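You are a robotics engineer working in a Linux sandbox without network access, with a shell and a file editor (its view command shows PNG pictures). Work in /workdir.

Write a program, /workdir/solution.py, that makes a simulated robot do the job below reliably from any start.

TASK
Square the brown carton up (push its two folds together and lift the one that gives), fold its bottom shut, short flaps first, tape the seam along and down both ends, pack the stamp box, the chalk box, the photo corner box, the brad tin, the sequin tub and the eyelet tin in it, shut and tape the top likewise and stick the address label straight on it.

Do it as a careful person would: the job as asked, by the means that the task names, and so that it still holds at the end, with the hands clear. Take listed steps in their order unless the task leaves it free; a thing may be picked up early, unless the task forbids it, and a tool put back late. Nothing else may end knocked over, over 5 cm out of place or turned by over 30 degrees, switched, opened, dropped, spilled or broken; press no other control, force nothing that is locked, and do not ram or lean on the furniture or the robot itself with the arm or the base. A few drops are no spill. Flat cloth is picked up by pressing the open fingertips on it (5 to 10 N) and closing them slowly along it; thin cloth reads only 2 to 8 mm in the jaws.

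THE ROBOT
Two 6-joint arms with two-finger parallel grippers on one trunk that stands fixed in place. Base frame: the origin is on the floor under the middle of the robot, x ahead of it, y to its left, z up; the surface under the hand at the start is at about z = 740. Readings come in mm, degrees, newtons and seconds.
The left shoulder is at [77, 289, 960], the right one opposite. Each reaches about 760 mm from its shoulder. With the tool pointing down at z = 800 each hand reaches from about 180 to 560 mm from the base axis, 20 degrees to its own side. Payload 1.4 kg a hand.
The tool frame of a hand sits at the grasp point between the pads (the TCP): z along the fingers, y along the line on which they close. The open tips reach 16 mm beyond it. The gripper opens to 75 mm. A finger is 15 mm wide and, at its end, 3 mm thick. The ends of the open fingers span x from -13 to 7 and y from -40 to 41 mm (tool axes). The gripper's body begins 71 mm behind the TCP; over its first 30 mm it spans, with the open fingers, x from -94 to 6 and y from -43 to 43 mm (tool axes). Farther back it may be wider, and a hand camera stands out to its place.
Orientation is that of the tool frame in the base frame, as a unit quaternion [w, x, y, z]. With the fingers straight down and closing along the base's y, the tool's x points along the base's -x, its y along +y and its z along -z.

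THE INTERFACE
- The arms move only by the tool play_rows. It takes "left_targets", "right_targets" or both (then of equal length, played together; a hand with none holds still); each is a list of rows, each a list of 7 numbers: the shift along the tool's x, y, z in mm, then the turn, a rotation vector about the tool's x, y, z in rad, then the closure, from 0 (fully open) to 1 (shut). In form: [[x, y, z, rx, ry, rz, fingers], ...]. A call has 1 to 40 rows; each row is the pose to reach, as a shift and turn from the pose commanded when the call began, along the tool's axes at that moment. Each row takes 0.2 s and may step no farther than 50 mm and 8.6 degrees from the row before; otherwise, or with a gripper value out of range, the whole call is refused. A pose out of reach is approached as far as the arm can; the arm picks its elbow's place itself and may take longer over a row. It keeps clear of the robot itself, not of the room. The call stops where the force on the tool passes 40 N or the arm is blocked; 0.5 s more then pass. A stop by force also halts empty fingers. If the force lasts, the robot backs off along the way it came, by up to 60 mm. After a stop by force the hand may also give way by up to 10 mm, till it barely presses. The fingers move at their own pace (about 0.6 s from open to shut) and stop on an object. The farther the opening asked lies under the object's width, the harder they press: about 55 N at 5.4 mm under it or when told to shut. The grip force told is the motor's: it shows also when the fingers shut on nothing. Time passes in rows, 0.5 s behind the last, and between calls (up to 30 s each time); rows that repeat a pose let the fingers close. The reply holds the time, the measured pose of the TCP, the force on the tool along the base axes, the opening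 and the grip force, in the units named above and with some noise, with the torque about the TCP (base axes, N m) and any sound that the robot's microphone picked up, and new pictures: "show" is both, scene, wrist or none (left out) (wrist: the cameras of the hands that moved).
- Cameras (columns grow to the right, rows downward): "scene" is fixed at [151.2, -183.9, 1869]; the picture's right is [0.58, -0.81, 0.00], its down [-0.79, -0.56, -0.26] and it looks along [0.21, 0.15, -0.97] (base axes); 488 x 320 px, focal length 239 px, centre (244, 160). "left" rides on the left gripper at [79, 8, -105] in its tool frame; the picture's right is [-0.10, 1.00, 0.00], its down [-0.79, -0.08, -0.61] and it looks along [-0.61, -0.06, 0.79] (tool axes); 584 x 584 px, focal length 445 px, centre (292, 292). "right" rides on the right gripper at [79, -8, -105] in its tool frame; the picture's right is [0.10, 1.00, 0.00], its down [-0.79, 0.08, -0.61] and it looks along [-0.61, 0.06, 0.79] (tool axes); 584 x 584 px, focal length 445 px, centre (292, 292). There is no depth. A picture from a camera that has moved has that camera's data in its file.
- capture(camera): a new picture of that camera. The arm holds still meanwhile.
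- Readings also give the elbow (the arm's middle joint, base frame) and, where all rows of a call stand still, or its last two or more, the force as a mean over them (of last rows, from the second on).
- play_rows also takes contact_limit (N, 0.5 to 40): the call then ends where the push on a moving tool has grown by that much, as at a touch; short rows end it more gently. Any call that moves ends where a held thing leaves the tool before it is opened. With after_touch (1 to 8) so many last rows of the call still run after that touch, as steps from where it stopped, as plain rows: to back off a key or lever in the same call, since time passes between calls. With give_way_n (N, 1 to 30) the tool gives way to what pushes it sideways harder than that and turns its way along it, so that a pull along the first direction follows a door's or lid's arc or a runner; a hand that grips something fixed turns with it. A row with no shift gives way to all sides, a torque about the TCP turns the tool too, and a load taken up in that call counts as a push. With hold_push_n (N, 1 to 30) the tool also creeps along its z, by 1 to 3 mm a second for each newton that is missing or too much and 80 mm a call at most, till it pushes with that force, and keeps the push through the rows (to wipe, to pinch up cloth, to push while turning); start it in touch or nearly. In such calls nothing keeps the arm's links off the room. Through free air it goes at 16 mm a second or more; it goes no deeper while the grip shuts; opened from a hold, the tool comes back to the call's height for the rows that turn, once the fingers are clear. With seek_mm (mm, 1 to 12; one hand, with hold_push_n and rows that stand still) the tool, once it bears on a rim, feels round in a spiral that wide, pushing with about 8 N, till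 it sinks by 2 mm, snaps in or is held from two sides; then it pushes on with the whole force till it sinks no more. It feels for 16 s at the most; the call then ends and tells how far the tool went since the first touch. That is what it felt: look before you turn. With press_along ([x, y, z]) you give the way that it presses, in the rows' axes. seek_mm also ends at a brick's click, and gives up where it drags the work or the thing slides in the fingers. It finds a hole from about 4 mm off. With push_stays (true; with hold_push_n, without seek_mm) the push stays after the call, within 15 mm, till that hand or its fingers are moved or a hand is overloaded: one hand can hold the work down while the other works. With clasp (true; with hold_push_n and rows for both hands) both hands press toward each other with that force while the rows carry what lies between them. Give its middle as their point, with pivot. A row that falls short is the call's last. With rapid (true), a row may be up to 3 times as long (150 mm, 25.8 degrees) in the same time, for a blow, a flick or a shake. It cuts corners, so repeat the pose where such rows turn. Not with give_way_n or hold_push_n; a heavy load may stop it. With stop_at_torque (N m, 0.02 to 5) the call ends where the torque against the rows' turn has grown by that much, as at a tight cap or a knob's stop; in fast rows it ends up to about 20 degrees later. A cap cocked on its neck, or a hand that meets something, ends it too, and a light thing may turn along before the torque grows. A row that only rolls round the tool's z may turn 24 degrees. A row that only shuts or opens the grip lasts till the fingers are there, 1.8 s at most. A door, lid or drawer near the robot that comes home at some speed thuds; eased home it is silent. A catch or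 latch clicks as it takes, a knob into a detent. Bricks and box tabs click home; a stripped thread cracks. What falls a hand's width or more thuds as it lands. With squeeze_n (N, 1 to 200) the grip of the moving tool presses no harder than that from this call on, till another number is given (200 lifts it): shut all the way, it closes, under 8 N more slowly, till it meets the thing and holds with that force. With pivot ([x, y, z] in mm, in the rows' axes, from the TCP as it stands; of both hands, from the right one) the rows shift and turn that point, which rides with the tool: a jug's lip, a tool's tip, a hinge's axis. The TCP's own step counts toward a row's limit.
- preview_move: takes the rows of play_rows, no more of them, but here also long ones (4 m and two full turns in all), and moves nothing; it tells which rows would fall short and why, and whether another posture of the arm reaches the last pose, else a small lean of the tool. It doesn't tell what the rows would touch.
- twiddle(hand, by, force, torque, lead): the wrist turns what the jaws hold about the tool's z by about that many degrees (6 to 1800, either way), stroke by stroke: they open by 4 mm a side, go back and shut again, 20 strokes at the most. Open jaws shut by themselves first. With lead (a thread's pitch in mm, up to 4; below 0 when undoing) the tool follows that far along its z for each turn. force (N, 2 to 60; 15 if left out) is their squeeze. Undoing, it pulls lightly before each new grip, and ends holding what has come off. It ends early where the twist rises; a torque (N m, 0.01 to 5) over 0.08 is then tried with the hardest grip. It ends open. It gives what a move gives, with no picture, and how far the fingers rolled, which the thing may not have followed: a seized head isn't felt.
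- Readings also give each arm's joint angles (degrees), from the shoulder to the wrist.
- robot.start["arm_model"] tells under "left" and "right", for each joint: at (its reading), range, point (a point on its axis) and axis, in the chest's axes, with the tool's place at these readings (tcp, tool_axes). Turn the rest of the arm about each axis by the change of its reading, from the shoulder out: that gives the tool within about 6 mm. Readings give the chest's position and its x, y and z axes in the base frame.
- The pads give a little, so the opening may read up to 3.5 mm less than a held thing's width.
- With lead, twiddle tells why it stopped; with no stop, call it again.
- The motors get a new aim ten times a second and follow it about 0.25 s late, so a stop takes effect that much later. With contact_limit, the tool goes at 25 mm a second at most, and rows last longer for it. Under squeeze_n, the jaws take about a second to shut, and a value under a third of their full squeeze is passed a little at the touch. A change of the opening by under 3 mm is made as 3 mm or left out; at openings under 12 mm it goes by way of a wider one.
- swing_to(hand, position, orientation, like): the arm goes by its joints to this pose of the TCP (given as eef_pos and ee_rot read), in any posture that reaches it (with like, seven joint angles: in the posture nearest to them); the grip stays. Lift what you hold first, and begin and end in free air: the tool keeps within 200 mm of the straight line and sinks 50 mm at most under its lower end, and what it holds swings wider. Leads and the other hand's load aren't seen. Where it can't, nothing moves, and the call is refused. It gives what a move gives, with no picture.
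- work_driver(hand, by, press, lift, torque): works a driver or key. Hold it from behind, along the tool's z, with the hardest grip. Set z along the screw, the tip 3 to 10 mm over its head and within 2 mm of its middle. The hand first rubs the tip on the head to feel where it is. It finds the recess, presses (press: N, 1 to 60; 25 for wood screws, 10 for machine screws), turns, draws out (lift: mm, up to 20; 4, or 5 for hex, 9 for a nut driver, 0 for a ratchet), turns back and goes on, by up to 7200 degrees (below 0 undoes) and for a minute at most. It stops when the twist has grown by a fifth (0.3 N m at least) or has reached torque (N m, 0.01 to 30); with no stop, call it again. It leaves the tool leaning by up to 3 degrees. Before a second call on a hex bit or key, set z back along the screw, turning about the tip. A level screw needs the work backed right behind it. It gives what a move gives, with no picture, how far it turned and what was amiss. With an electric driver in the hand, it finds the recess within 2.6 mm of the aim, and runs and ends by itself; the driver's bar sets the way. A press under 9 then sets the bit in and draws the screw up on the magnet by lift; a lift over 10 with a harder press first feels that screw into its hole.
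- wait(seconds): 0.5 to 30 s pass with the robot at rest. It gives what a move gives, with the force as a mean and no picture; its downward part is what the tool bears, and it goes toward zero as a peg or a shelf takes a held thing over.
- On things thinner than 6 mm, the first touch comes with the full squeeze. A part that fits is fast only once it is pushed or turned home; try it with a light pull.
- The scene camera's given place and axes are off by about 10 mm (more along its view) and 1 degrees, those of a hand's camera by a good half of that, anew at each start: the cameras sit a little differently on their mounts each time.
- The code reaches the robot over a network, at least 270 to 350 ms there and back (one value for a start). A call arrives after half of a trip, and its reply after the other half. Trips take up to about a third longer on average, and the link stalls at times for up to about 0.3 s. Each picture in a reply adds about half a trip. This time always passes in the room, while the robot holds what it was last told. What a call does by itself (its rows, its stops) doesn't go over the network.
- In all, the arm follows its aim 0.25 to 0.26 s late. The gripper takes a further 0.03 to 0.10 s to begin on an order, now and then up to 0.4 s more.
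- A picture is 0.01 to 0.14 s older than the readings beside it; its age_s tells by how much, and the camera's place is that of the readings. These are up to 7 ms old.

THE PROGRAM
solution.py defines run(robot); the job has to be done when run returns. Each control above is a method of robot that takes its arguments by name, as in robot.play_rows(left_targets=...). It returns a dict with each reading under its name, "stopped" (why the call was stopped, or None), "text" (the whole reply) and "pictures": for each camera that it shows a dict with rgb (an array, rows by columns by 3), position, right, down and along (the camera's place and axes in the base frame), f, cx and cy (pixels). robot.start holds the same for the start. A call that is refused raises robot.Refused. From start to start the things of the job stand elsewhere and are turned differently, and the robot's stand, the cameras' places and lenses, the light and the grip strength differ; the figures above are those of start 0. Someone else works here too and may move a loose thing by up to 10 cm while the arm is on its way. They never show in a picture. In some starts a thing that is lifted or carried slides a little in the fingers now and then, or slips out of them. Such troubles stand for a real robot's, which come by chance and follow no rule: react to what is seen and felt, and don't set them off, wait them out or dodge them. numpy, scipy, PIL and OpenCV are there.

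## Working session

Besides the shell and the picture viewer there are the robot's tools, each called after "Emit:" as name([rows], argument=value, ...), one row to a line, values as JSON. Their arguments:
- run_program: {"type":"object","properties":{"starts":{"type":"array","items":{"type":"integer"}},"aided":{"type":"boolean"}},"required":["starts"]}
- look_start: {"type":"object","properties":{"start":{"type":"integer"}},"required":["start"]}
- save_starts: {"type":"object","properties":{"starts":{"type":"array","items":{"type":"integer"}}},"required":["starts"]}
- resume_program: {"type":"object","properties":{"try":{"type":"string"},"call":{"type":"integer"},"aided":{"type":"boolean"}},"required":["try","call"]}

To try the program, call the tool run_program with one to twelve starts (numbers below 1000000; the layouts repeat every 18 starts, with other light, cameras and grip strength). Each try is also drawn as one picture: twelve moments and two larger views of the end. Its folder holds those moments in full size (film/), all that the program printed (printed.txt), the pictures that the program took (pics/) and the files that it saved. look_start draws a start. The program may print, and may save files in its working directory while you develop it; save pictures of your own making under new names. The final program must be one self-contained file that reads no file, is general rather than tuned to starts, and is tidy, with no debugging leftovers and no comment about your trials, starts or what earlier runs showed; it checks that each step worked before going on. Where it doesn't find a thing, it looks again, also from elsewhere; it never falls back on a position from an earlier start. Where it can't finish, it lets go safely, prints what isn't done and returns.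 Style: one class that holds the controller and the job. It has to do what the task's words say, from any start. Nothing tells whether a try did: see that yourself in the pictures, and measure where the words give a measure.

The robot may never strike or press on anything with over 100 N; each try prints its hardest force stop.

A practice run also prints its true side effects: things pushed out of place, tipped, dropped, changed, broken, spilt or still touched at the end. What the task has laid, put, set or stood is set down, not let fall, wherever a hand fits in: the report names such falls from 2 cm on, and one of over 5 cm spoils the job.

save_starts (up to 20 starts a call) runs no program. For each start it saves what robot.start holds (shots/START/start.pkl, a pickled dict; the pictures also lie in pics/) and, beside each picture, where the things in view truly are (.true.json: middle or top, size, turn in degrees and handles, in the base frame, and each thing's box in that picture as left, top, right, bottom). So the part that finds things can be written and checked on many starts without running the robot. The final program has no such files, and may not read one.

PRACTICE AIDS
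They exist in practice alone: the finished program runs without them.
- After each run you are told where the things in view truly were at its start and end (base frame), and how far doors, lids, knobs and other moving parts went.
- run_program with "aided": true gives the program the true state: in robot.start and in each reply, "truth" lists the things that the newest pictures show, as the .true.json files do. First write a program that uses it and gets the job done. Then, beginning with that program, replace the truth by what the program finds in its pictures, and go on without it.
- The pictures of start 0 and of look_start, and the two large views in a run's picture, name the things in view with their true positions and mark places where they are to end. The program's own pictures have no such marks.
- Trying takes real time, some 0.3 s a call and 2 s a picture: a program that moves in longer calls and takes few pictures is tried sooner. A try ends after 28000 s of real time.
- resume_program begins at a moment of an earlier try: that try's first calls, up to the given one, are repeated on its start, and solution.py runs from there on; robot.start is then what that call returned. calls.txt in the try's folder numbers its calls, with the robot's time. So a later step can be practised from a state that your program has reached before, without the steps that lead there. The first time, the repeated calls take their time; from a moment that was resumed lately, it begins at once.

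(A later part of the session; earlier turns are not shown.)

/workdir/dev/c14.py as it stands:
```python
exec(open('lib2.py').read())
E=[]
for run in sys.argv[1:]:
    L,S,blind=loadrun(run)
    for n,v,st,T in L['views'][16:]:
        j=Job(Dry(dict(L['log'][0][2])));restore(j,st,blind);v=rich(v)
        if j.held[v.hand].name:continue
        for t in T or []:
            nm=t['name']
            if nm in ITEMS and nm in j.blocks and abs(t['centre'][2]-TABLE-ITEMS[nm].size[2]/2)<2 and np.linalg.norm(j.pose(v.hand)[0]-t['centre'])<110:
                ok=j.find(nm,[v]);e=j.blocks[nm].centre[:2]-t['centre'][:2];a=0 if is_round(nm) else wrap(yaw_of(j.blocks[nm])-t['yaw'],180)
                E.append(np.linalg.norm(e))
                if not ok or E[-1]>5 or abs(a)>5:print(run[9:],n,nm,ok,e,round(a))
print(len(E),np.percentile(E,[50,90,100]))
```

```bash
cd /workdir; cat src/f_find.py; cat dev/c13.py; cat dev/lib2.py
```

```text
    # ---------------------------------------------------------- finding things

    def find_leaflet(self, views):
        face = lambda place: [corners(leaflet_block(*place))[:4]]
        place, quality = self.fit(views, face, [(self.mat[0] + 280, self.mat[1], 0)], (35, 45, 7), ["paper"], ("leaflet",))
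        self.blocks["leaflet"] = leaflet_block(*place)
        return quality > 0.5

    def find_gun(self, views):
        """Finds the gun about where it was, or, given several views, by the red hub of its roll."""
        colours, ignore = ["red"], ("gun",)
        searches = [([gun_place(self.blocks["gun"])], (8, 8, 4), 60)] if "gun" in self.blocks else []
        if len(views) > 1:
            roll = vec(*self.spot(views, colours, GUN_HEIGHT + 25, 75, ignore), 0)
            searches.append(([(*(roll - turn(Z, yaw) @ ROLL)[:2], yaw) for yaw in range(0, 360, 45)], (20, 20, 10), 260))
        for starts, spread, leeway in searches:
            place, quality = self.fit(views, lambda at: placed(GUN_PARTS, *at, GUN_HEIGHT), starts, spread, colours, ignore, leeway)
            if quality > 0.5:
                self.blocks["gun"] = gun_block(*place)
                return True
        return False

    def find_item(self, name, views):
        """Finds an item where most of its colour is seen, or about where it was."""
        colour, size = ITEMS[name][:2]
        places = [self.spot(views, [colour], TABLE + size[2] / 2, size[0], (name,))] + ([self.blocks[name].centre[:2]] if name in self.blocks else [])
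        if is_round(name):
            solid, yaws, spread = drum(0, 0, size[0] / 2, 0, size[2]), [()], (12, 12)
        else:
            solid, yaws, spread = cuboid(*np.outer(size[:2], (-0.5, 0.5)), (0, size[2])), [(0,), (60,), (120,)], (12, 12, 20)
        fits = [self.fit(views, lambda at: placed([solid], *at, z=TABLE), [(*place, *yaw) for yaw in yaws], spread, [colour], (name,)) for place in places]
        place, quality = max(fits, key=lambda found: found[1])
        if quality > 0.55:
            self.blocks[name] = Block(vec(*place[:2], TABLE + size[2] / 2), turn(Z, 0 if is_round(name) else place[2]), size / 2)
        return quality > 0.55

    def find_label(self, views):
        """Finds the feeder, and on it the label, whose free end points toward the robot."""
        ignore = ("feeder",)
        x, y = self.spot(views, ["slate"], TABLE + 45, 120, ignore)
        solid = cuboid(*np.outer(FEEDER_HALF[:2], (-1, 1)), (TABLE, LABEL_HEIGHT))
        (x, y, yaw), quality = self.fit(views, lambda at: placed([solid], *at), [(x, y, 0), (x, y, 45)], (20, 20, 15), ["slate"], ignore)
        if quality < 0.5:
            return False
        yaw = wrap(yaw, 90)
        self.blocks["feeder"] = Block(vec(x, y, TABLE + FEEDER_HALF[2]), turn(Z, yaw), FEEDER_HALF)
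        sheet = cuboid(*np.outer(LABEL_HALF, (-1, 1)), (LABEL_HEIGHT,))
        start = vec(*(vec(x, y, 0) - FEEDER_BEHIND_LABEL * heading(yaw))[:2], yaw)
        place, quality = self.fit(views, lambda at: placed([sheet], *at), [start], (4, 4, 3), ["paper"], ignore, 8)
        self.label = place if quality > 0.5 else None
        self.blocks["feeder label"] = Block(vec(*place[:2], LABEL_HEIGHT), turn(Z, place[2]), vec(*LABEL_HALF, 0) + 4)
        return quality > 0.5

    def find(self, name, views):
        finders = {"leaflet": self.find_leaflet, "gun": self.find_gun, "feeder": self.find_label}
        return finders[name](views) if name in finders else self.find_item(name, views)

    def look_for(self, name):
        """Whether a thing is found where it was last seen, or else anywhere on the table."""
        places = [vec(x, y, TABLE) for y in (-350, 400, 0) for x in (300, 550)]
        last = self.blocks[name].centre if name in self.blocks else self.drop
        if last is not None:
            places = [last] + sorted(places, key=lambda place: np.linalg.norm(place - last))
        for place in places:
            hand, views = min(HANDS, key=lambda hand: (self.busy(hand), -SIDE[hand] * place[1])), []
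            bearing = np.degrees(np.arctan2(*(place - self.arm[hand].base)[1::-1]))
            for swing in (-25, 25):
                with suppress(NoWay):
                    views.append(self.look(hand, place, 330, bearing + swing, 60))
            if views and self.find(name, views):
                return True
        return False

    def search(self, name):
        if not self.look_for(name):
            raise Trouble(f"the {name} is not found")

    def find_things(self):
        views = self.survey()
        self.calibrate(views)
        for name in [name for name in ("leaflet", "feeder", "gun", *ITEMS) if not self.find(name, views)]:
            self.search(name)
        self.gun_home = gun_place(self.blocks["gun"])

    def fit_box(self, views, guess, widely):
        """The carton that fits the views best, starting from a guess, and how well it does."""
        loose = (guess.upper != 0) & (guess.upper < 30)
        start, spread = [*guess[:3], guess.skew, *guess.upper[loose]], [12, 12, 4, 5] + [8] * loose.sum()

        def box(x):
            upper = guess.upper.copy()
            upper[loose] = x[4:]
            return guess._replace(x=x[0], y=x[1], yaw=x[2], skew=x[3], upper=upper)
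        starts = [start]
        if widely:
            middle = self.spot(views, ["card"], middle_of(guess)[2], 250, ("box",))
            starts, spread = [[*middle, guess.yaw + a, *start[3:]] for a in (0, -45, 45)], 3 * np.array(spread)
        best, quality = self.fit(views, lambda x: carton_parts(box(x)), starts, spread, ["card", "tape"], ("box", *ITEMS))
        return box(best), quality

    def inspect(self, *guesses):
        """Looks at the carton from both sides, and if need be from more; it is as it was, or like one of the guesses, best the first."""
        guesses, views = guesses or (self.box,), []
        hands = [hand for hand in HANDS if not self.busy(hand)]
        for azimuth, elevation in ((50, 55), (15, 50), (85, 50)):
            for hand in hands:
                self.face(hand, middle_of(guesses[0]), 430, -SIDE[hand] * azimuth, elevation)
            views += [self.snap(hand) for hand in hands]
            for widely in (False, True) if len(views) > 1 else ():
                fits = [self.fit_box(views, guess, widely) for guess in guesses]
                box, quality = max(fits, key=lambda found: found[1] + 0.012 * (found is fits[0]))
                if quality > 0.9:
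                    return self.set_box(box)
        raise Trouble("the carton is not as it should be")
exec(open('lib2.py').read())
run='130_start53';L,S,blind=loadrun(run);ims=[]
for n,v,st,T in L['views']:
    if n in(627,629,631):
        j=Job(Dry(dict(L['log'][0][2])));restore(j,st,blind);v=rich(v);name='eyelet tin'
        print(j.spot([v],['yellow'],755,48,(name,)));solid=drum(0,0,24,0,30)
        for s in([j.spot([v],['yellow'],755,48,(name,))],[(516,443)]):
            r=j.fit([v],lambda at:placed([solid],*at,z=740),s,(12,12),['yellow'],(name,));print('  ',r)
        j.find(name,[v]);ims.append(overlay(j,v,{'g':j.blocks['gun']},placed([solid],*j.blocks[name].centre[:2],z=740)+placed([solid],516,443,z=740),['yellow'])[:250,100:400])
show(ims,3,1.2)
import pickle,glob,sys,time
exec(compile(''.join(open(f).read() for f in sorted(glob.glob('/workdir/src/[a-y]_*.py'))+['/workdir/dev/dev2.py']),'ALL','exec'))
class Dry:
    Refused=RuntimeError
    def __init__(s,start):
        s.start=start;s.pics=start.get('pictures');s.r={k:v for k,v in start.items() if k not in('pictures','arm_model')};s.n=0;s.cmd={};s.q={};s.T={}
        for h in HANDS:
            w,x,y,z=start[h+'_ee_rot'];s.cmd[h]=(A(*start[h+'_eef_pos']),Rotation.from_quat([x,y,z,w]).as_matrix());s.q[h]=inverse(RATED[h],*s.cmd[h])[0]
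    def play_rows(s,**k):
        s.n+=1
        for h in HANDS:
            if h+'_targets' in k:
                p0,R0=s.cmd[h]
                for r in np.array(k[h+'_targets']):
                    p,R=p0+R0@r[:3],R0@Rotation.from_rotvec(r[3:6]).as_matrix();qc=inverse(RATED[h],p,R)[0]-DROOP;L=lag_limit(qc)-BACKLASH;s.q[h]=np.clip(s.q[h],qc-L,qc+L)
                s.cmd[h]=(p,R);s.put(h,r[6]);n=len(k[h+'_targets'])
        s.r['time']+=n*.2+.8
        return dict(s.r,stopped=None,text='',pictures={})
    def put(s,h,grip):
        p,R=forward(RATED[h],s.q[h])[:2];x,y,z,w=Rotation.from_matrix(R).as_quat();q=np.degrees(s.q[h])*([-1,1,1,1,1,-1] if h=='left' else [1,1,1,1,-1,1])+[0,0,90,0,90,0]
        s.r.update({h+'_eef_pos':list(p),h+'_ee_rot':[w,x,y,z],h+'_joint angles':list(np.insert(q,2,0)),h+'_width':75*(1-grip)})
    def swing_to(s,**k):return s.capture()
    def capture(s,**k):s.n+=1;return dict(s.r,stopped=None,text='',pictures=s.pics)
    def wait(s,seconds):s.r['time']+=seconds;return s.capture()
def dry(n):return Job(Dry(pickle.load(open(f'/workdir/shots/{n}/start.pkl','rb'))))
def loadrun(run):
    d=glob.glob(f'/workdir/runs/{run}*')[0];L=pickle.load(open(d+'/log.pkl','rb'));S,blind=pickle.load(open(d+'/states2.pkl','rb'));return L,S,blind
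def job_at(run,idx=-1):
    L,S,blind=loadrun(run);r=dict(L['log'][0][2])
    for l in (L['log'][:idx+1] if idx>=0 else L['log']):r.update(l[2])
    j=Job(Dry(r));restore(j,S[(round(r['time'],1),)+tuple(np.round(r['left_eef_pos']))+tuple(np.round(r['right_eef_pos']))],blind)
    for h in HANDS:j.robot.cmd[h]=forward(RATED[h],j.command[h])[:2]
    return j
def truths(L):return {t['name'].replace('brown carton ','').replace('brown ',''):t for l in L['log'] for t in l[2].get('truth',[])}
def project(j,v,P):
    eye,ax=j.camera(v);s=(np.atleast_2d(P)-eye)@ax;f,cx,cy=v.lens
    return s[:,:2]/np.maximum(s[:,2:],1e-3)*f+[cx-.5,cy-.5],s[:,2]
EDG=[(a,b) for a in range(8) for b in range(a) if bin(a^b).count('1')==1]
def overlay(j,v,blocks=None,parts=(),mask=None):
    im=v.rgb.copy()
    if mask:m=j.mask(v,mask);im[m&~ndimage.binary_erosion(m)]=(255,0,255)
    for n,b in (j.blocks if blocks is None else blocks).items():
        if n=='table':continue
        C=corners(b)
        for a,c in EDG:
            uv,z=project(j,v,np.linspace(C[a],C[c],30));uv=uv[z>30]
            if len(uv)>1:cv2.polylines(im,[np.round(np.clip(uv,-3000,3000)*8).astype(np.int32)],False,(0,255,255),1,cv2.LINE_AA,3)
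    for p in parts:
        uv,z=project(j,v,p)
        if z.min()>20:cv2.polylines(im,[np.round(cv2.convexHull(uv.astype(np.float32))*8).astype(np.int32)],True,(0,0,255),1,cv2.LINE_AA,3)
    return im
def show(ims,cols=3,scale=.7,out='/workdir/v/a.png'):
    ims=[cv2.resize(i,None,fx=scale,fy=scale,interpolation=cv2.INTER_AREA) for i in ims];ims+=[ims[0]*0]*(-len(ims)%cols)
    cv2.imwrite(out,np.vstack([np.hstack(ims[i:i+cols]) for i in range(0,len(ims),cols)])[...,::-1])
def alltruth(run):
    L,_,_=loadrun(run);return truths(L)
def views_of(run):return [rich(v[1]) for v in loadrun(run)[0]['views']]
def found(run):
    "job after the survey, with all things found (cached)"
    import os
    j=job_at(run,33);f=f'/workdir/dev/cache/{run}.pkl';os.makedirs('/workdir/dev/cache',exist_ok=True)
    if not os.path.exists(f):
        k=job_at(run,33);L,S,blind=loadrun(run);V=views_of(run)[:16];k.arm=dict(RATED);k.blocks={'table':k.blocks['table']}
        k.mount=rich(pickle.loads(L['views'][15][2]))['mount'];k.calibrate(V)
        print([k.find(n,V) for n in('leaflet','feeder','gun',*ITEMS)]);k.gun_home=gun_place(k.blocks['gun']);pickle.dump(dump(k),open(f,'wb'))
    j.__dict__.update(rich(pickle.loads(pickle.load(open(f,'rb')))));return j
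AUD={};TRACE=[]
def make_dry():
    Job.snap=lambda j,h:None;Job.find=lambda j,n,v:True;Job.miss=lambda j,h:np.zeros(3);Job.heard=lambda j,s:True
    Job.touch_point=lambda j,h:j.aim[h].p+j.aim[h].R@j.contact[h]
    def insp(j,*g):
        g=g[0] if g else j.box
        for h in HANDS:
            if not j.busy(h):j.face(h,middle_of(g),430,-SIDE[h]*50,55)
        j.set_box(g)
    Job.inspect=insp;Job.seize=lambda j,h,n,w,f:j.grip(h,1.0)
    Job.is_taped=lambda j:len([j.look(*s) or 0 for s in [('right',top_of(j.box)-114*heading(j.box.yaw)-40*Z,300,j.box.yaw+20,50),('left',top_of(j.box)+114*heading(j.box.yaw)-40*Z,280,j.box.yaw-125,40)]])
    Job.check_packing=lambda j:[j.blocks.pop(n) for n in ITEMS];Job.follow_near_end=lambda j,p:j.set_box(j.box._replace(upper=SHUT))
    def fl(j):
        j.nl=getattr(j,'nl',0)+1;j.look('left',top_of(j.box),300,-50,65);return vec(*top_of(j.box)[:2],j.box.yaw) if j.nl>1 else None
    Job.find_laid_label=fl
    Job.roller=lambda j:(j.touch_point('left')-top_of(j.box))@turn(Z,j.box.yaw)-(20*Z if (j.touch_point('left')-top_of(j.box))@heading(j.box.yaw)>120 and j.aim['left'].push[2]<-4 else 0)
    play=Job.play
    def audited(j,paths,**k):
        rows={h:j.commands(h,p) for h,p in paths.items()}
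        names=[n for n in j.blocks if not n.startswith(('box','table'))]
        for i in range(1,len(next(iter(rows.values())))):
            B={};C={}
            for h in HANDS:
                c,_,a=rows[h][i] if h in rows else (j.command[h],0,j.aim[h]);q,r=inverse(j.arm[h],a.p,a.R)
                B[h]=arm_balls(j.arm[h],q,np.vstack([hand_balls(a.grip),j.held[h].balls]));C[h]=arm_balls(RATED[h],c,hand_balls(a.grip))
                if h in rows:
                    AUD['joint']=min(AUD.get('joint',99),r);AUD['robot']=min(AUD.get('robot',99),gap_to_robot(j.arm[h],B[h]))
                    for n in names:AUD[n]=min(AUD.get(n,99),gap_to_blocks(B[h],stacked([j.blocks[n]])))
            AUD['arms']=min(AUD.get('arms',99),gap_between(*B.values()));AUD['cmd']=min(AUD.get('cmd',99),gap_between(*C.values())-30)
            if TRACE and gap_between(*C.values())-30<TRACE[0]:
                D=cdist(C['left'][:,:3],C['right'][:,:3])-C['left'][:,3:]-C['right'][:,3];import inspect
                kk=([f.function for f in inspect.stack()[1:7] if f.function not in('move','go','both','play','<module>')][:2],j.robot.n)
                TRACE.append((kk,round(D.min()),[int(x) for x in np.unravel_index(D.argmin(),D.shape)],round(gap_between(*B.values()))))
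        return play(j,paths,**k)
    Job.play=audited
def do(j,name,*a,lim=12):
    AUD.clear();t=time.time();t0=j.reading['time']
    try:getattr(j,name)(*a);e=''
    except Trouble as x:e='TROUBLE '+str(x)
    low={k:round(v) for k,v in AUD.items() if v<(3 if k=='joint' else lim)}
    if AUD or e:print(f"  {name}{[x for x in a if isinstance(x,str)] or ''} {j.reading['time']-t0:.0f}s cpu{time.time()-t:.0f}",low or '',e)
    return not e
def rows_of(run,n,hand):
    "joint commands of call n"
    L,_,_=loadrun(run);j=job_at(run,n-1);p0,R0=forward(RATED[hand],j.command[hand])[:2]
    return j,[(inverse(RATED[hand],p0+R0@r[:3],R0@Rotation.from_rotvec(r[3:6]).as_matrix())[0],r[6]) for r in np.array(L['log'][n][1][hand+'_targets'])]
RUNS={0:'104_start0',2:'104_start2',4:'104_start4',5:'104_start5',10:'099_start10',**{k:f'105_start{k}' for k in(1,3,6,7,8,9,11,12,13,14,15,16)}}
def loadrun(run):
    d=(glob.glob(f'/workdir/runs/{run}')+glob.glob(f'/workdir/runs/{run}_*'))[0];L=pickle.load(open(d+'/log.pkl','rb'));S,blind=pickle.load(open(d+'/states2.pkl','rb'));return L,S,blind
def surveyed(run):
    k=job_at(run,33);L,S,blind=loadrun(run);V=[rich(v[1]) for v in L['views'][:16]];k.arm=dict(RATED);k.blocks={'table':k.blocks['table']}
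    k.mount=rich(pickle.loads(L['views'][15][2]))['mount'];T={t['name']:t for l in L['log'][:34] for t in l[2].get('truth',[])};return k,V,T
def found(run):
    run=RUNS.get(run,run);j=job_at(run,33);j.__dict__.update(rich(pickle.loads(pickle.load(open(f'/workdir/dev/cache/{run}.pkl','rb')))));j.blocks['feeder label']=Block(vec(*j.label[:2],LABEL_HEIGHT),turn(Z,j.label[2]),vec(*LABEL_HALF,0)+4);return j
def dry_at(r,i):
    j=found(r);st,rd,cmd,q=pickle.load(open(f'/workdir/dev/cache/dry{r}_{i}.pkl','rb'));j.__dict__.update(rich(pickle.loads(st)));j.reading=rd;j.robot.r=dict(rd);j.robot.cmd=cmd;j.robot.q=q;return j

def calibrated(k):
    j,V,T=surveyed(RUNS[k]);st,bl=pickle.load(open(f'/workdir/dev/cache/cal{k}.pkl','rb'));restore(j,st,bl);return j,V,T
```

```bash
cd /workdir/dev; export OMP_NUM_THREADS=1; sed -i 's/np.linalg.norm(j.pose(v.hand)\[0\]-t\[.centre.\])<110/np.linalg.norm(j.camera(v)[0]-t["centre"])<260/' c14.py; cat dev2.py | head -70; (timeout 500 python3 c14.py 130_start53 130_start43 130_start44 > c14a.txt 2>&1 &) ; timeout 550 python3 t2.py 1 27 0 1 2 > t2a.txt 2>&1; cat c14a.txt; cat t2a.txt
```

```text
import pickle, time, traceback
np.set_printoptions(precision=1,suppress=True,linewidth=170)
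A=vec
TUPLES={'Held':Held,'Aim':Aim,'Block':Block,'Arm':Arm,'Carton':Carton,'View':View}
def plain(o):
    if isinstance(o,tuple) and hasattr(o,'_fields'):return ('#',type(o).__name__,[({} if f=='masks' else plain(x)) for f,x in zip(o._fields,o)])
    if isinstance(o,dict):return {k:plain(v) for k,v in o.items()}
    if isinstance(o,(list,tuple)):return type(o)(plain(x) for x in o)
    return o
def rich(o):
    if isinstance(o,tuple) and len(o)==3 and isinstance(o[0],str) and o[0]=='#':return TUPLES[o[1]](*[rich(x) for x in o[2]])
    if isinstance(o,dict):return {k:rich(v) for k,v in o.items()}
    if isinstance(o,(list,tuple)):return type(o)(rich(x) for x in o)
    return o
def dump(j,full=False):return pickle.dumps(plain({k:v for k,v in j.__dict__.items() if k not in('robot','reading') and (full or k!='blind')}))
class Logged:
    def __init__(s,robot):s.r=robot;s.start=robot.start;s.Refused=robot.Refused;s.log=[('start',{},robot.start)];s.n=0;s.states={};s.fits=[];s.views=[];s.T={}
    def __getattr__(s,name):
        f=getattr(s.r,name)
        def call(**kw):
            s.snap();r=f(**kw);s.n+=1;s.log.append((name,kw,{k:v for k,v in r.items() if k!='pictures'}))
            for t in r.get('truth',[]):s.T[t['name'].replace('brown carton ','').replace('brown ','')]=dict(t,n=s.n)
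            ex=[l for l in r['text'].split('\n') if not l.startswith(('stops so far','time','left_','right_','chest','left joints','right joints','pictures'))]
            if ex and name!='capture':print('  TEXT',s.n,' | '.join(ex)[:200])
            return r
        return call
    def snap(s):s.states[s.key()]=dump(s.j)
    def key(s):r=s.j.reading;return (round(r['time'],1),)+tuple(np.round(r['left_eef_pos']))+tuple(np.round(r['right_eef_pos']))
    def save(s):
        s.snap();pickle.dump((s.states,{h:np.packbits(b) for h,b in s.j.blind.items()}),open('states2.pkl','wb'));pickle.dump(dict(log=s.log,views=s.views),open('log.pkl','wb'))
def restore(j,state,blind):
    j.__dict__.update(rich(pickle.loads(state)));j.blind={h:np.unpackbits(b)[:584*584].reshape(584,584)>0 for h,b in blind.items()}
_snap=Job.snap
def snap(j,hand):
    v=_snap(j,hand)
    if isinstance(j.robot,Logged):j.robot.views.append((j.robot.n,plain(v),dump(j),j.reading.get('truth')))
    return v
Job.snap=snap
def run(robot):
    robot=Logged(robot);j=Job(robot);robot.j=j;j.resumed=False
    if robot.start['time']>0:
        import glob
        k=np.array(robot.key());best=(9,None)
        for f in sorted(glob.glob('/workdir/runs/*/states2.pkl'))[::-1]:
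            S,blind=pickle.load(open(f,'rb'))
            for kk,v in S.items():
                d=np.abs(np.array(kk)-k).max()
                if d<best[0]:best=(d,v,blind,f)
            if best[0]<1.1:break
        if best[1] is None:print('NO STATE')
        else:restore(j,*best[1:3]);print('state',best[0],best[3]);j.resumed=True
    try:experiment(j)
    except Exception:print('\n'.join(l for l in traceback.format_exc().split('\n') if not l.startswith('    '))[-700:])
    robot.save()
_fit_box=Job.fit_box
def fit_box(j,V,g,w):
    b,q=_fit_box(j,V,g,w);j.lastq=q
    if q<.9:print(f'    fit n{len(V)} wide{int(w)} q{q:.2f}',vec(*b[:3],b.skew),b.upper)
    return b,q
Job.fit_box=fit_box
def flaps(j):
    T=j.robot.T;f=lambda n:f"{T[n]['now']:.0f}" if n in T and T[n]['n']>j.robot.n-3 else '-'
    return 'W'+f('left wall')+'/'+f('back wall')+' B'+'/'.join(f(s+' bottom flap') for s in('left','right','front','back'))+' T'+'/'.join(f(s+' top flap') for s in('left','right','front','back'))
_inspect=Job.inspect
def inspect(j,*g):
    _inspect(j,*g);T=j.robot.T;b=j.box;e=''
    if 'carton' in T and T['carton']['n']>j.robot.n-3:
        t=T['carton'];e=min((panels(b)[f'box wall {k}'].centre-t['centre'] for k in(1,3)),key=np.linalg.norm);e=f"err{e} {wrap(b.yaw-t['yaw'],180):.1f}"
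    print(f'  [{j.robot.n}] box',vec(*b[:3],b.skew).round(),b.upper.round(),f'q{j.lastq:.2f}',e,flaps(j))
53 480 chalk box False [-3.5  0.1] -1
53 480 brad tin True [-41.7   2. ] 0
53 497 chalk box False [-3.5  0.1] -1
53 524 photo corner box False [-25.  27.] 27
53 524 brad tin False [-3.9  1.7] 0
53 524 sequin tub False [-2.2  0.9] 0
53 541 photo corner box False [-25.  27.] 27
53 541 brad tin False [-3.9  1.7] 0
53 541 sequin tub False [-2.2  0.9] 0
53 551 photo corner box False [-25.  27.] 27
53 551 sequin tub False [-2.2  0.9] 0
53 594 sequin tub False [-2.2  0.9] 0
53 633 eyelet tin True [-0.5 -5. ] 0
43 55 brad tin False [-2.3  0.2] 0
43 55 sequin tub False [-3.7 -0.4] 0
43 68 stamp box False [ 5. -2.] -1
43 68 brad tin False [-2.3  0.2] 0
43 68 sequin tub False [-3.7 -0.4] 0
43 81 stamp box False [ 5. -2.] -1
43 81 chalk box False [-2. -3.] 7
43 81 photo corner box True [-7.1 -0.1] 2
43 81 sequin tub False [-3.7 -0.4] 0
43 98 stamp box False [ 5. -2.] -1
43 98 chalk box False [-2. -3.] 7
43 98 photo corner box True [-7.5  1.8] 1
43 98 sequin tub False [-3.7 -0.4] 0
43 449 brad tin False [-2.3  0.2] 0
43 465 photo corner box True [-7.5 15.2] -89
43 496 brad tin False [-2.3  0.2] 0
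43 498 brad tin False [-2.3  0.2] 0
43 500 brad tin False [-2.3  0.2] 0
43 513 brad tin False [-2.3  0.2] 0
43 562 eyelet tin True [-7.6 -0.5] 0
43 579 eyelet tin True [-7.9 -0. ] 0
44 408 chalk box False [-1.7  0.1] 0
44 408 photo corner box True [  1.7 -16.6] -1
44 408 brad tin False [-1.8 -0.2] 0
44 448 brad tin False [-1.8 -0.2] 0
44 448 sequin tub True [24.7 36.6] 0
100 [ 2.3  7.1 44.1]
0 set_a:st set_a:ch set_a:ph tape[395 -21 28 27 55 57 -87] r19 tape[395 -21 28 24 55 55 -87] r19 press(0, 25, 90)r30 <12 tape_seam {cmd: 8}> set_a:ch set_a:se tape[416 77 40 18 55 54 -88] r10 tape[416 77 40 15 55 57 -87] r10 press(0, 25, 90)r30 <24 tape_seam {cmd: -4}> label(40, -35, -35, 1) <25 stick_label {feede: -16}> 1596s cpu93
1 <1 park_gun {robot: -14}> tape[384 19 31 20 55 55 -88] r17 <10 fold_short_f {cmd: 1}> <11 fold_long_fl {cmd: -8}> tape[384 19 31 20 55 56 -87] r17 press(0, 25, 90)r30 shift:st tape[405 43 40 22 55 56 -88] r4 <22 fold_short_f {cmd: 1}> <23 fold_long_fl {cmd: -8}> tape[405 43 40 15 54 59 -88] r4 press(0, 25, 90)r30 <24 tape_seam {robot: 7, cmd: -12}> label(40, -35, 0, 1) <25 stick_label {feede: -16}> <27 tidy_up {robot: 1}> 1455s cpu84
2 set_a:ch set_a:ph tape[396 10 28 17 54 54 -85] r17 <10 fold_short_f {cmd: 4}> <11 fold_long_fl {cmd: -4}> tape[396 10 28 17 55 53 -85] r17 press(0, 25, 90)r30 <12 tape_seam {cmd: 7}> shift:st set_a:st <15 pack {feede: 4}> set_a:br tape[418 68 38 21 54 61 -88] r10 <22 fold_short_f {cmd: 4}> <23 fold_long_fl {cmd: -7}> tape[418 68 38 19 55 60 -88] r11 press(0, 25, 90)r30 <24 tape_seam {cmd: 2}> label(45, -35, -35, 1) <25 stick_label {feede: -15}> 1553s cpu99
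```

```bash
cd /workdir; cat src/a_geometry.py src/b_sight.py
```

```text
"""Erects, packs, tapes and labels a carton with two soft arms."""
import re
from collections import namedtuple
from contextlib import suppress
from copy import copy
from functools import lru_cache, partial
from itertools import product

import cv2
import numpy as np
from scipy import ndimage
from scipy.spatial.distance import cdist
from scipy.spatial.transform import Rotation

# Lengths are in mm, forces in N and angles in degrees; only the joints' angles are in rad.
HANDS = ("left", "right")
OTHER = {"left": "right", "right": "left"}
SIDE = {"left": 1, "right": -1}
X, Y, Z = np.eye(3)
TABLE = 740.0


def vec(*values):
    return np.array(values, float)


def unit(v):
    return v / np.linalg.norm(v)


def cross(a, b):
    return a[..., [1, 2, 0]] * b[..., [2, 0, 1]] - a[..., [2, 0, 1]] * b[..., [1, 2, 0]]


def sin(degrees):
    return np.sin(np.radians(degrees))


def cos(degrees):
    return np.cos(np.radians(degrees))


def heading(degrees):
    return vec(cos(degrees), sin(degrees), 0)


def wrap(degrees, period=360.0):
    return (degrees + period / 2) % period - period / 2


def turn(axis, degrees=1.0):
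    """The rotation about an axis, by the axis' length times the angle."""
    return cv2.Rodrigues(np.radians(axis * degrees))[0]


def rotvec(R):
    return Rotation.from_matrix(R).as_rotvec()


def angle_between(Ra, Rb):
    return np.degrees(np.linalg.norm(rotvec(Ra @ Rb.T)))


def frame(z, x):
    """Axes with the given z and an x as near as can be to the one given."""
    z = unit(z)
    x = unit(x - z * (x @ z))
    return np.column_stack([x, cross(z, x), z])


def down(yaw=0.0, tilt=0.0, side=0.0):
    """Fingers down, then swung left by side, forward by tilt and turned by yaw."""
    return turn(Z, yaw) @ turn(-Y, tilt) @ turn(X, side) @ np.diag([-1.0, 1.0, -1.0])


def climb(score, start, spread, random, rounds=12, size=30):
    """The best parameters that a shrinking cloud of random tries finds, and their score."""
    best = middle = np.array(start, float)
    top, spread = score(best), np.array(spread, float)
    for _ in range(rounds):
        tries = middle + spread * random.standard_normal((size, len(best)))
        scores = np.array([score(t) for t in tries])
        elite = tries[np.argsort(-scores)[:size // 5]]
        if scores.max() > top:
            best, top = elite[0], scores.max()
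        spread = 0.5 * spread + 0.425 * np.sqrt(((elite - middle) ** 2).mean(axis=0))
        middle = (elite.sum(axis=0) + best) / (len(elite) + 1)
    return best, top


def best_climb(score, starts, *how):
    return max((climb(score, start, *how) for start in starts), key=lambda found: found[1])


def roomiest(options, rooms, enough=30.0):
    """Of (cost, option) pairs, the option whose least room, up to enough, outweighs its cost most; and that room."""
    best, top, best_room = None, -np.inf, -np.inf
    for cost, option in sorted(options, key=lambda pair: pair[0]):
        least, worth = enough, enough - cost
        for room in rooms(option) if worth > top else ():
            least = min(least, room)
            worth = min(least, 6 * least - 20) - cost
            if worth <= top:
                break
        if worth > top:
            best, top, best_room = option, worth, least
    return best, best_room


def settle(misses, start, leeway, scales):
    """Parameters that shrink the misses, with ever less regard for far ones, each within its leeway of the start."""
    x = start = np.array(start, float)
    stiffness = 1 / np.array(leeway, float) ** 2
    for scale in scales:
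        miss = misses(x)
        slopes = np.array([(misses(x + 0.01 * step) - miss) / 0.01 for step in np.eye(len(x))])
        weighted = slopes / (1 + (miss / scale) ** 2) ** 2
        x = x - np.linalg.solve(weighted @ slopes.T + np.diag(stiffness), weighted @ miss + stiffness * (x - start))
    return x


# ------------------------------------------------------------------------ the arms

# An arm stands on a base with axes of its own, and its joints truly stand off their readings by zero.
# The joints are the base's yaw, three pitches, and the wrist's yaw and roll.
Arm = namedtuple("Arm", "base axes zero")
RATED = {hand: Arm(vec(60, 300 * SIDE[hand], 960), np.eye(3), np.zeros(6)) for hand in HANDS}
SHOULDER_OUT, UPPER_ARM, FOREARM, WRIST_LINK = 20.0, 264.0, vec(245, 60), 74.0
TCP_FROM_WRIST = vec(44, 0, 166.3)
JOINT_RANGE = np.radians([[-148, 148], [-88, 118], [-88, 85], [-88, 88], [-88, 88], [-118, 118]])
TOOL_AT_ZERO = np.column_stack([-Z, Y, X])
FINGERTIP, LOWER_TIP = vec(0, 0, 16), vec(0, -30, 16)


def spin(axis, rad):
    c, s = np.cos(rad), np.sin(rad)
    i, j = (axis + 1) % 3, (axis + 2) % 3
    R = np.eye(3)
    R[i, i] = R[j, j] = c
    R[j, i], R[i, j] = s, -s
    return R


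def forward(arm, q):
    """The TCP's position, the tool's axes, and each joint's point and axis."""
    q = q + arm.zero
    R1 = arm.axes @ spin(2, q[0])
    R2, R3, R4 = (R1 @ spin(1, pitch) for pitch in np.cumsum(q[1:4]))
    R5 = R4 @ spin(2, q[4])
    R = R5 @ spin(0, q[5]) @ TOOL_AT_ZERO
    shoulder = arm.base + R1[:, 0] * SHOULDER_OUT
    elbow = shoulder + R2[:, 2] * UPPER_ARM
    bend = elbow + R3[:, ::2] @ FOREARM
    wrist = bend + R4[:, 0] * WRIST_LINK
    points = np.array([arm.base, shoulder, elbow, bend, wrist, wrist])
    axes = np.array([R1[:, 2], R1[:, 1], R1[:, 1], R1[:, 1], R4[:, 2], R5[:, 0]])
    return wrist + R @ TCP_FROM_WRIST, R, points, axes


def joint_room(q):
    return np.degrees(min((q - JOINT_RANGE[:, 0]).min(), (JOINT_RANGE[:, 1] - q).min()))


def outreach(q):
    """How far the wrist is out from the base's axis."""
    pitches = np.cumsum(q[1:4])
    return SHOULDER_OUT + UPPER_ARM * np.sin(pitches[0]) + FOREARM @ [np.cos(pitches[1]), np.sin(pitches[1])] + WRIST_LINK * np.cos(pitches[2])


def inverse(arm, p, R):
    """Joint angles for a pose, and the room to the nearest limit in degrees (below 0: out of reach)."""
    w = (p - R @ TCP_FROM_WRIST - arm.base) @ arm.axes
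    bearing = np.arctan2(w[1], w[0])
    local = spin(2, -bearing) @ arm.axes.T @ R @ TOOL_AT_ZERO.T
    yaw = np.arcsin(min(1.0, max(-1.0, local[1, 0])))
    pitch = (np.arctan2(-local[2, 0], local[0, 0]) + np.pi / 2) % (2 * np.pi) - np.pi / 2
    roll = np.arctan2(-local[1, 2], local[1, 1])
    out = np.hypot(w[0], w[1]) - SHOULDER_OUT - WRIST_LINK * np.cos(pitch)
    up = w[2] + WRIST_LINK * np.sin(pitch)
    fore, span = np.hypot(*FOREARM), np.hypot(out, up)
    bend = np.arccos(min(1.0, max(-1.0, (span ** 2 - UPPER_ARM ** 2 - fore ** 2) / (2 * UPPER_ARM * fore))))
    shoulder = np.arctan2(out, up) - np.arctan2(fore * np.sin(bend), UPPER_ARM + fore * np.cos(bend))
    elbow = bend - np.arctan2(*FOREARM)
    q = vec(bearing, shoulder, elbow, pitch - shoulder - elbow, yaw, roll) - arm.zero
    return q, min(joint_room(q), (UPPER_ARM + fore - 4 - span) / 2)


def torques(arm, q, point, force):
    """What a force at a point of the tool does to the joints, in N mm."""
    p, R, points, axes = forward(arm, q)
    return (cross(p + R @ point - points, force) * axes).sum(axis=1)


def opening(width):
    """The closure that opens the fingers to a width."""
    return max(0.0, 1 - width / 75)


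def tip_at(point, R):
    """The TCP's position that puts the shut fingertips at a point."""
    return point - R @ FINGERTIP


# ---------------------------------------------------------------------- free space

# A solid that the arms keep clear of: its middle, its axes and half of its size along them.
Block = namedtuple("Block", "centre axes half")
ROBOT_BLOCKS = [Block(vec(0, 0, 860), np.eye(3), vec(155, 420, 32)), Block(vec(0, 0, 1300), np.eye(3), vec(45, 45, 500))]
CUBE = np.array(list(product((-1.0, 1.0), repeat=3)))
NO_BALLS = np.zeros((0, 4))
ELBOW_HOUSING = np.array([(along, aside, 0.83) for along in (0, 0.14) for aside in (-28, 28)])
ARM_RADII = [31, 31, 35] + [43] * 4 + [48] * 2 + [35] * 8


def corners(block):
    return block.centre + (CUBE * block.half) @ block.axes.T


def stacked(blocks):
    return Block(*(np.array(field) for field in zip(*blocks)))


ROBOT = stacked(ROBOT_BLOCKS)


def moved(balls, p, R):
    return np.column_stack([p + balls[:, :3] @ R.T, balls[:, 3]])


@lru_cache(maxsize=None)
def hand_balls(grip):
    """The gripper as balls (x, y, z, radius) in the tool frame."""
    finger = [(1, 0, 11, 5), (-5, 1, -3, 8), (-4, 2, -22, 10), (-24, 2, -22, 10), (-6, 6, -42, 12),
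              (-30, 6, -42, 12), (-52, 7, -48, 11)] + [(x, 16, -62, 9) for x in (-87, -66, -45, -24, -2)]
    balls = [(x, side * (37.5 * (1 - grip) + out), z, r) for side in (-1, 1) for x, out, z, r in finger]
    balls += [(x, y, -78, 15) for x in (-8, -44, -80) for y in (-28, 0, 28)] + [(-80, 0, -103, 15)]
    balls += [(-44, 0, z, 30) for z in (-105, -135, -166)] + [(x, 0, -123, 8) for x in (5, 25, 45, 65)]
    return np.array(balls + [(86, 8, -118, 15), (86, -8, -118, 15)], float)


def arm_balls(arm, q, tool_balls):
    """Balls in the base frame that stand for an arm and what its tool carries."""
    p, R, points, axes = forward(arm, q)
    _, shoulder, elbow, bend, wrist, _ = points
    fore = bend - elbow
    knee = elbow + FOREARM[1] * (FOREARM[1] * fore + FOREARM[0] * cross(fore, axes[2])) / (fore @ fore)
    centres = np.vstack([wrist + 40 * axes[4], wrist + 75 * axes[4], (wrist + bend) / 2,
                         elbow + ELBOW_HOUSING @ [bend - knee, axes[2], knee - elbow],
                         knee + np.outer(np.arange(1, 7) / 6, bend - knee),
                         shoulder + np.outer((0.4, 0.6, 0.8, 1.0), elbow - shoulder)])
    return np.vstack([moved(tool_balls, p, R), np.column_stack([centres, ARM_RADII])])


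def gap_to_blocks(balls, blocks):
    """The least distance between the balls and the stacked blocks; below 0 where they overlap."""
    out = np.abs((balls[:, :3] - blocks.centre[:, None]) @ blocks.axes) - blocks.half[:, None]
    distance = np.sqrt((np.maximum(out, 0) ** 2).sum(axis=2)) + np.minimum(out.max(axis=2), 0)
    return (distance - balls[:, 3]).min()


def gap_between(a, b):
    return (cdist(a[:, :3], b[:, :3]) - a[:, 3:] - b[:, 3]).min()


def gap_to_robot(arm, balls):
    """How clear an arm's balls are of the robot's body, and its hand of its own shoulder and upper arm."""
    upper = np.vstack([balls[-4:] + [0, 0, 0, 15], [*(arm.base + 15 * X), 62]])
    return min(gap_to_blocks(balls, ROBOT) - 26, gap_between(balls[:-len(ARM_RADII)], upper))


def find_way(start, goal, gaps, random, margin):
    """Joint angles that lead from start to goal with room to spare in each of some gaps, by two trees that grow together."""
    reach = np.array([450.0, 450, 350, 250, 200, 110])
    ends = [(q, gaps(q) - 2) for q in (start, goal)]

    def span(a, b):
        return np.linalg.norm((a - b) * reach, axis=-1)

    def advance(a, b):
        """The farthest free place on the straight way from a to b."""
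        count = int(span(a, b) / 14) + 1
        for i in range(1, count + 1):
            q = a + (b - a) * i / count
            if np.any(gaps(q) < np.minimum(margin, np.minimum(*(room + 0.2 * span(q, end) for end, room in ends)))):
                return a + (b - a) * (i - 1) / count
        return b

    if advance(start, goal) is goal:
        return [start, goal]
    trees = [[[start]], [[goal]]]
    for attempt in range(1500):
        spread = random.uniform(0.05, 0.7)
        target = start + (goal - start) * random.choice([0, random.random(), 1]) + random.normal(0, spread, 6)
        target = np.clip(target, JOINT_RANGE[:, 0] + 0.08, JOINT_RANGE[:, 1] - 0.08)
        target[2] = max(target[2], -1.0)
        branches = []
        for tree in trees[::1 if attempt % 2 else -1]:
            branch = tree[np.argmin(span(np.array([b[-1] for b in tree]), target))]
            wanted, target = target, advance(branch[-1], target)
            branches.append(branch + [target])
            if span(branch[-1], target) > 1:
                tree.append(branches[-1])
        if target is wanted:
            first, second = branches[::1 if attempt % 2 else -1]
            way = first + second[-2::-1]
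            for _ in range(60):
                i = random.integers(len(way) - 2)
                k = random.integers(i + 1, len(way) - 1)
                a, b = (way[n] + random.random() * (way[n + 1] - way[n]) for n in (i, k))
                if advance(a, b) is b:
                    way = way[:i + 1] + [a, b] + way[k + 1:]
            short = [start]
            while len(way) > 1:
                way = way[next((k for k in range(len(way) - 1, 1, -1) if advance(way[0], way[k]) is way[k]), 1):]
                short.append(way[0])
            return short
    return None


# --------------------------------------------------------------------------- sight

# A hand camera's picture, with the arm's joint angles, the lens (f, cx, cy), the other arm as balls and its colours.
View = namedtuple("View", "hand q rgb lens other masks")


def rays_of(view, pixels):
    """Unit rays in the camera's axes through pixels (column, row)."""
    f, cx, cy = view.lens
    rays = np.column_stack([(pixels - [cx - 0.5, cy - 0.5]) / f, np.ones(len(pixels))])
    return rays / np.linalg.norm(rays, axis=1)[:, None]


def outside(rays, eye, parts):
    """The angle (rad) by which each ray from the eye passes outside of the convex parts; below 0 where it hits one."""
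    least = np.ones(len(rays))
    for part in parts:
        seen = part - eye
        seen /= np.linalg.norm(seen, axis=1)[:, None]
        x, y, z = middle = seen.mean(axis=0)
        flat = seen @ [[y, x * z], [-x, y * z], [0, -x * x - y * y]] / np.maximum(seen @ middle, 0.02)[:, None]
        ring = cv2.convexHull(flat.astype(np.float32), returnPoints=False)[:, 0]
        normals = cross(seen[np.roll(ring, -1)], seen[ring])
        normals /= np.linalg.norm(normals, axis=1)[:, None] + 1e-12
        least = np.minimum(least, (normals @ rays.T).max(axis=0))
    return least


def tints(rgb):
    """Red and blue against green, in hundredths of a logarithm, and the brightness of the strongest channel."""
    smooth = cv2.GaussianBlur(rgb.astype(np.float32), (0, 0), 1.2) + 0.5
    red, blue = (100 * np.log(smooth[..., c] / smooth[..., 1]) for c in (0, 2))
    return red, blue, smooth.max(axis=2)


def border(rgb, mask, clear, count, random):
    """Pixels on a mask's border, each moved to where the colour changes fastest, and the ways out of the mask there."""
    v, u = np.nonzero(mask & ~ndimage.binary_erosion(mask) & ndimage.binary_erosion(clear, iterations=5))
    some = random.permutation(len(u))[:count]
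    u, v = u[some], v[some]
    soft = cv2.GaussianBlur(mask.astype(np.float32), (0, 0), 2.5)
    normals = np.column_stack([soft[v, u - 1] - soft[v, u + 1], soft[v - 1, u] - soft[v + 1, u]])
    normals /= np.linalg.norm(normals, axis=1)[:, None] + 1e-9
    steps = np.arange(-3, 4.6, 0.5)
    line = [v[:, None] + steps * normals[:, 1:], u[:, None] + steps * normals[:, :1]]
    smooth = cv2.GaussianBlur(rgb.astype(np.float32), (0, 0), 0.9)
    colours = np.stack([ndimage.map_coordinates(smooth[..., c], line, order=1) for c in range(3)])
    change = np.linalg.norm(colours[..., 2:] - colours[..., :-2], axis=0)
    weight = np.maximum(change - 0.6 * change.max(axis=1, keepdims=True), 1e-9)
    return np.column_stack([u, v]) + (weight @ steps[1:-1] / weight.sum(axis=1))[:, None] * normals, normals


def rectangle_round(points, size):
    """The middle and the yaw, within 45 degrees of the base's axes, of a rectangle of about a size round most of the points."""
    if len(points) < 100:
        raise Trouble("the mat or the carton on it is not in sight")
    spans = {yaw: np.percentile(points @ turn(Z, yaw)[:2, :2], [2, 98], axis=0) for yaw in range(-44, 45, 2)}
    yaw = min(spans, key=lambda yaw: np.linalg.norm(np.ptp(spans[yaw], axis=0) - 0.95 * size))
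    return vec(*turn(Z, yaw)[:2, :2] @ spans[yaw].mean(axis=0), yaw)


# Postures of the right arm, mirrored for the left, and poses (x, y, z, yaw, tilt) over the table's ends.
SURVEY_POSTURES = [(9, 21, 1, 69, 19, -86), (32, 15, 13, 35, -7, -94), (-4, 3, 45, 51, 62, 22), (53, 22, -8, 66, 12, 108),
                   (72, 30, -2, 77, -47, -5)]
SURVEY_SIDES = [(440, 300, 1010, 15, 22), (380, 330, 980, 0, 0), (250, 350, 965, 0, -8)]
OPEN_FINGERTIPS = np.array([(5.2, -39, 14.5), (5.2, 39, 14.5)])
# The size of an arm's errors: six joints' zeros, the base's shift and lean, the camera's shift and turn.
USUAL_ERRORS = (0.4, 0.4, 0.4, 1.8, 1.5, 2.1, 0.9, 0.7, 0.7, 0.15, 0.35, 2.5, 3.7, 6.6, 0.3, 0.3, 0.3)


def arm_with_errors(hand, errors):
    """An arm whose joints' zeros are off, though hardly its TCP in the middle of its reach."""
    arm, middle = RATED[hand]._replace(zero=np.radians(errors[:6])), np.radians([0, 30, -10, 68, 0, 0])
    shift = forward(RATED[hand], middle)[0] - forward(arm, middle)[0] + vec(-1.4, 0, -1.4) + errors[6:9]
    return Arm(arm.base + shift, turn(vec(errors[9], errors[10] - 0.9, 0)), arm.zero)
```

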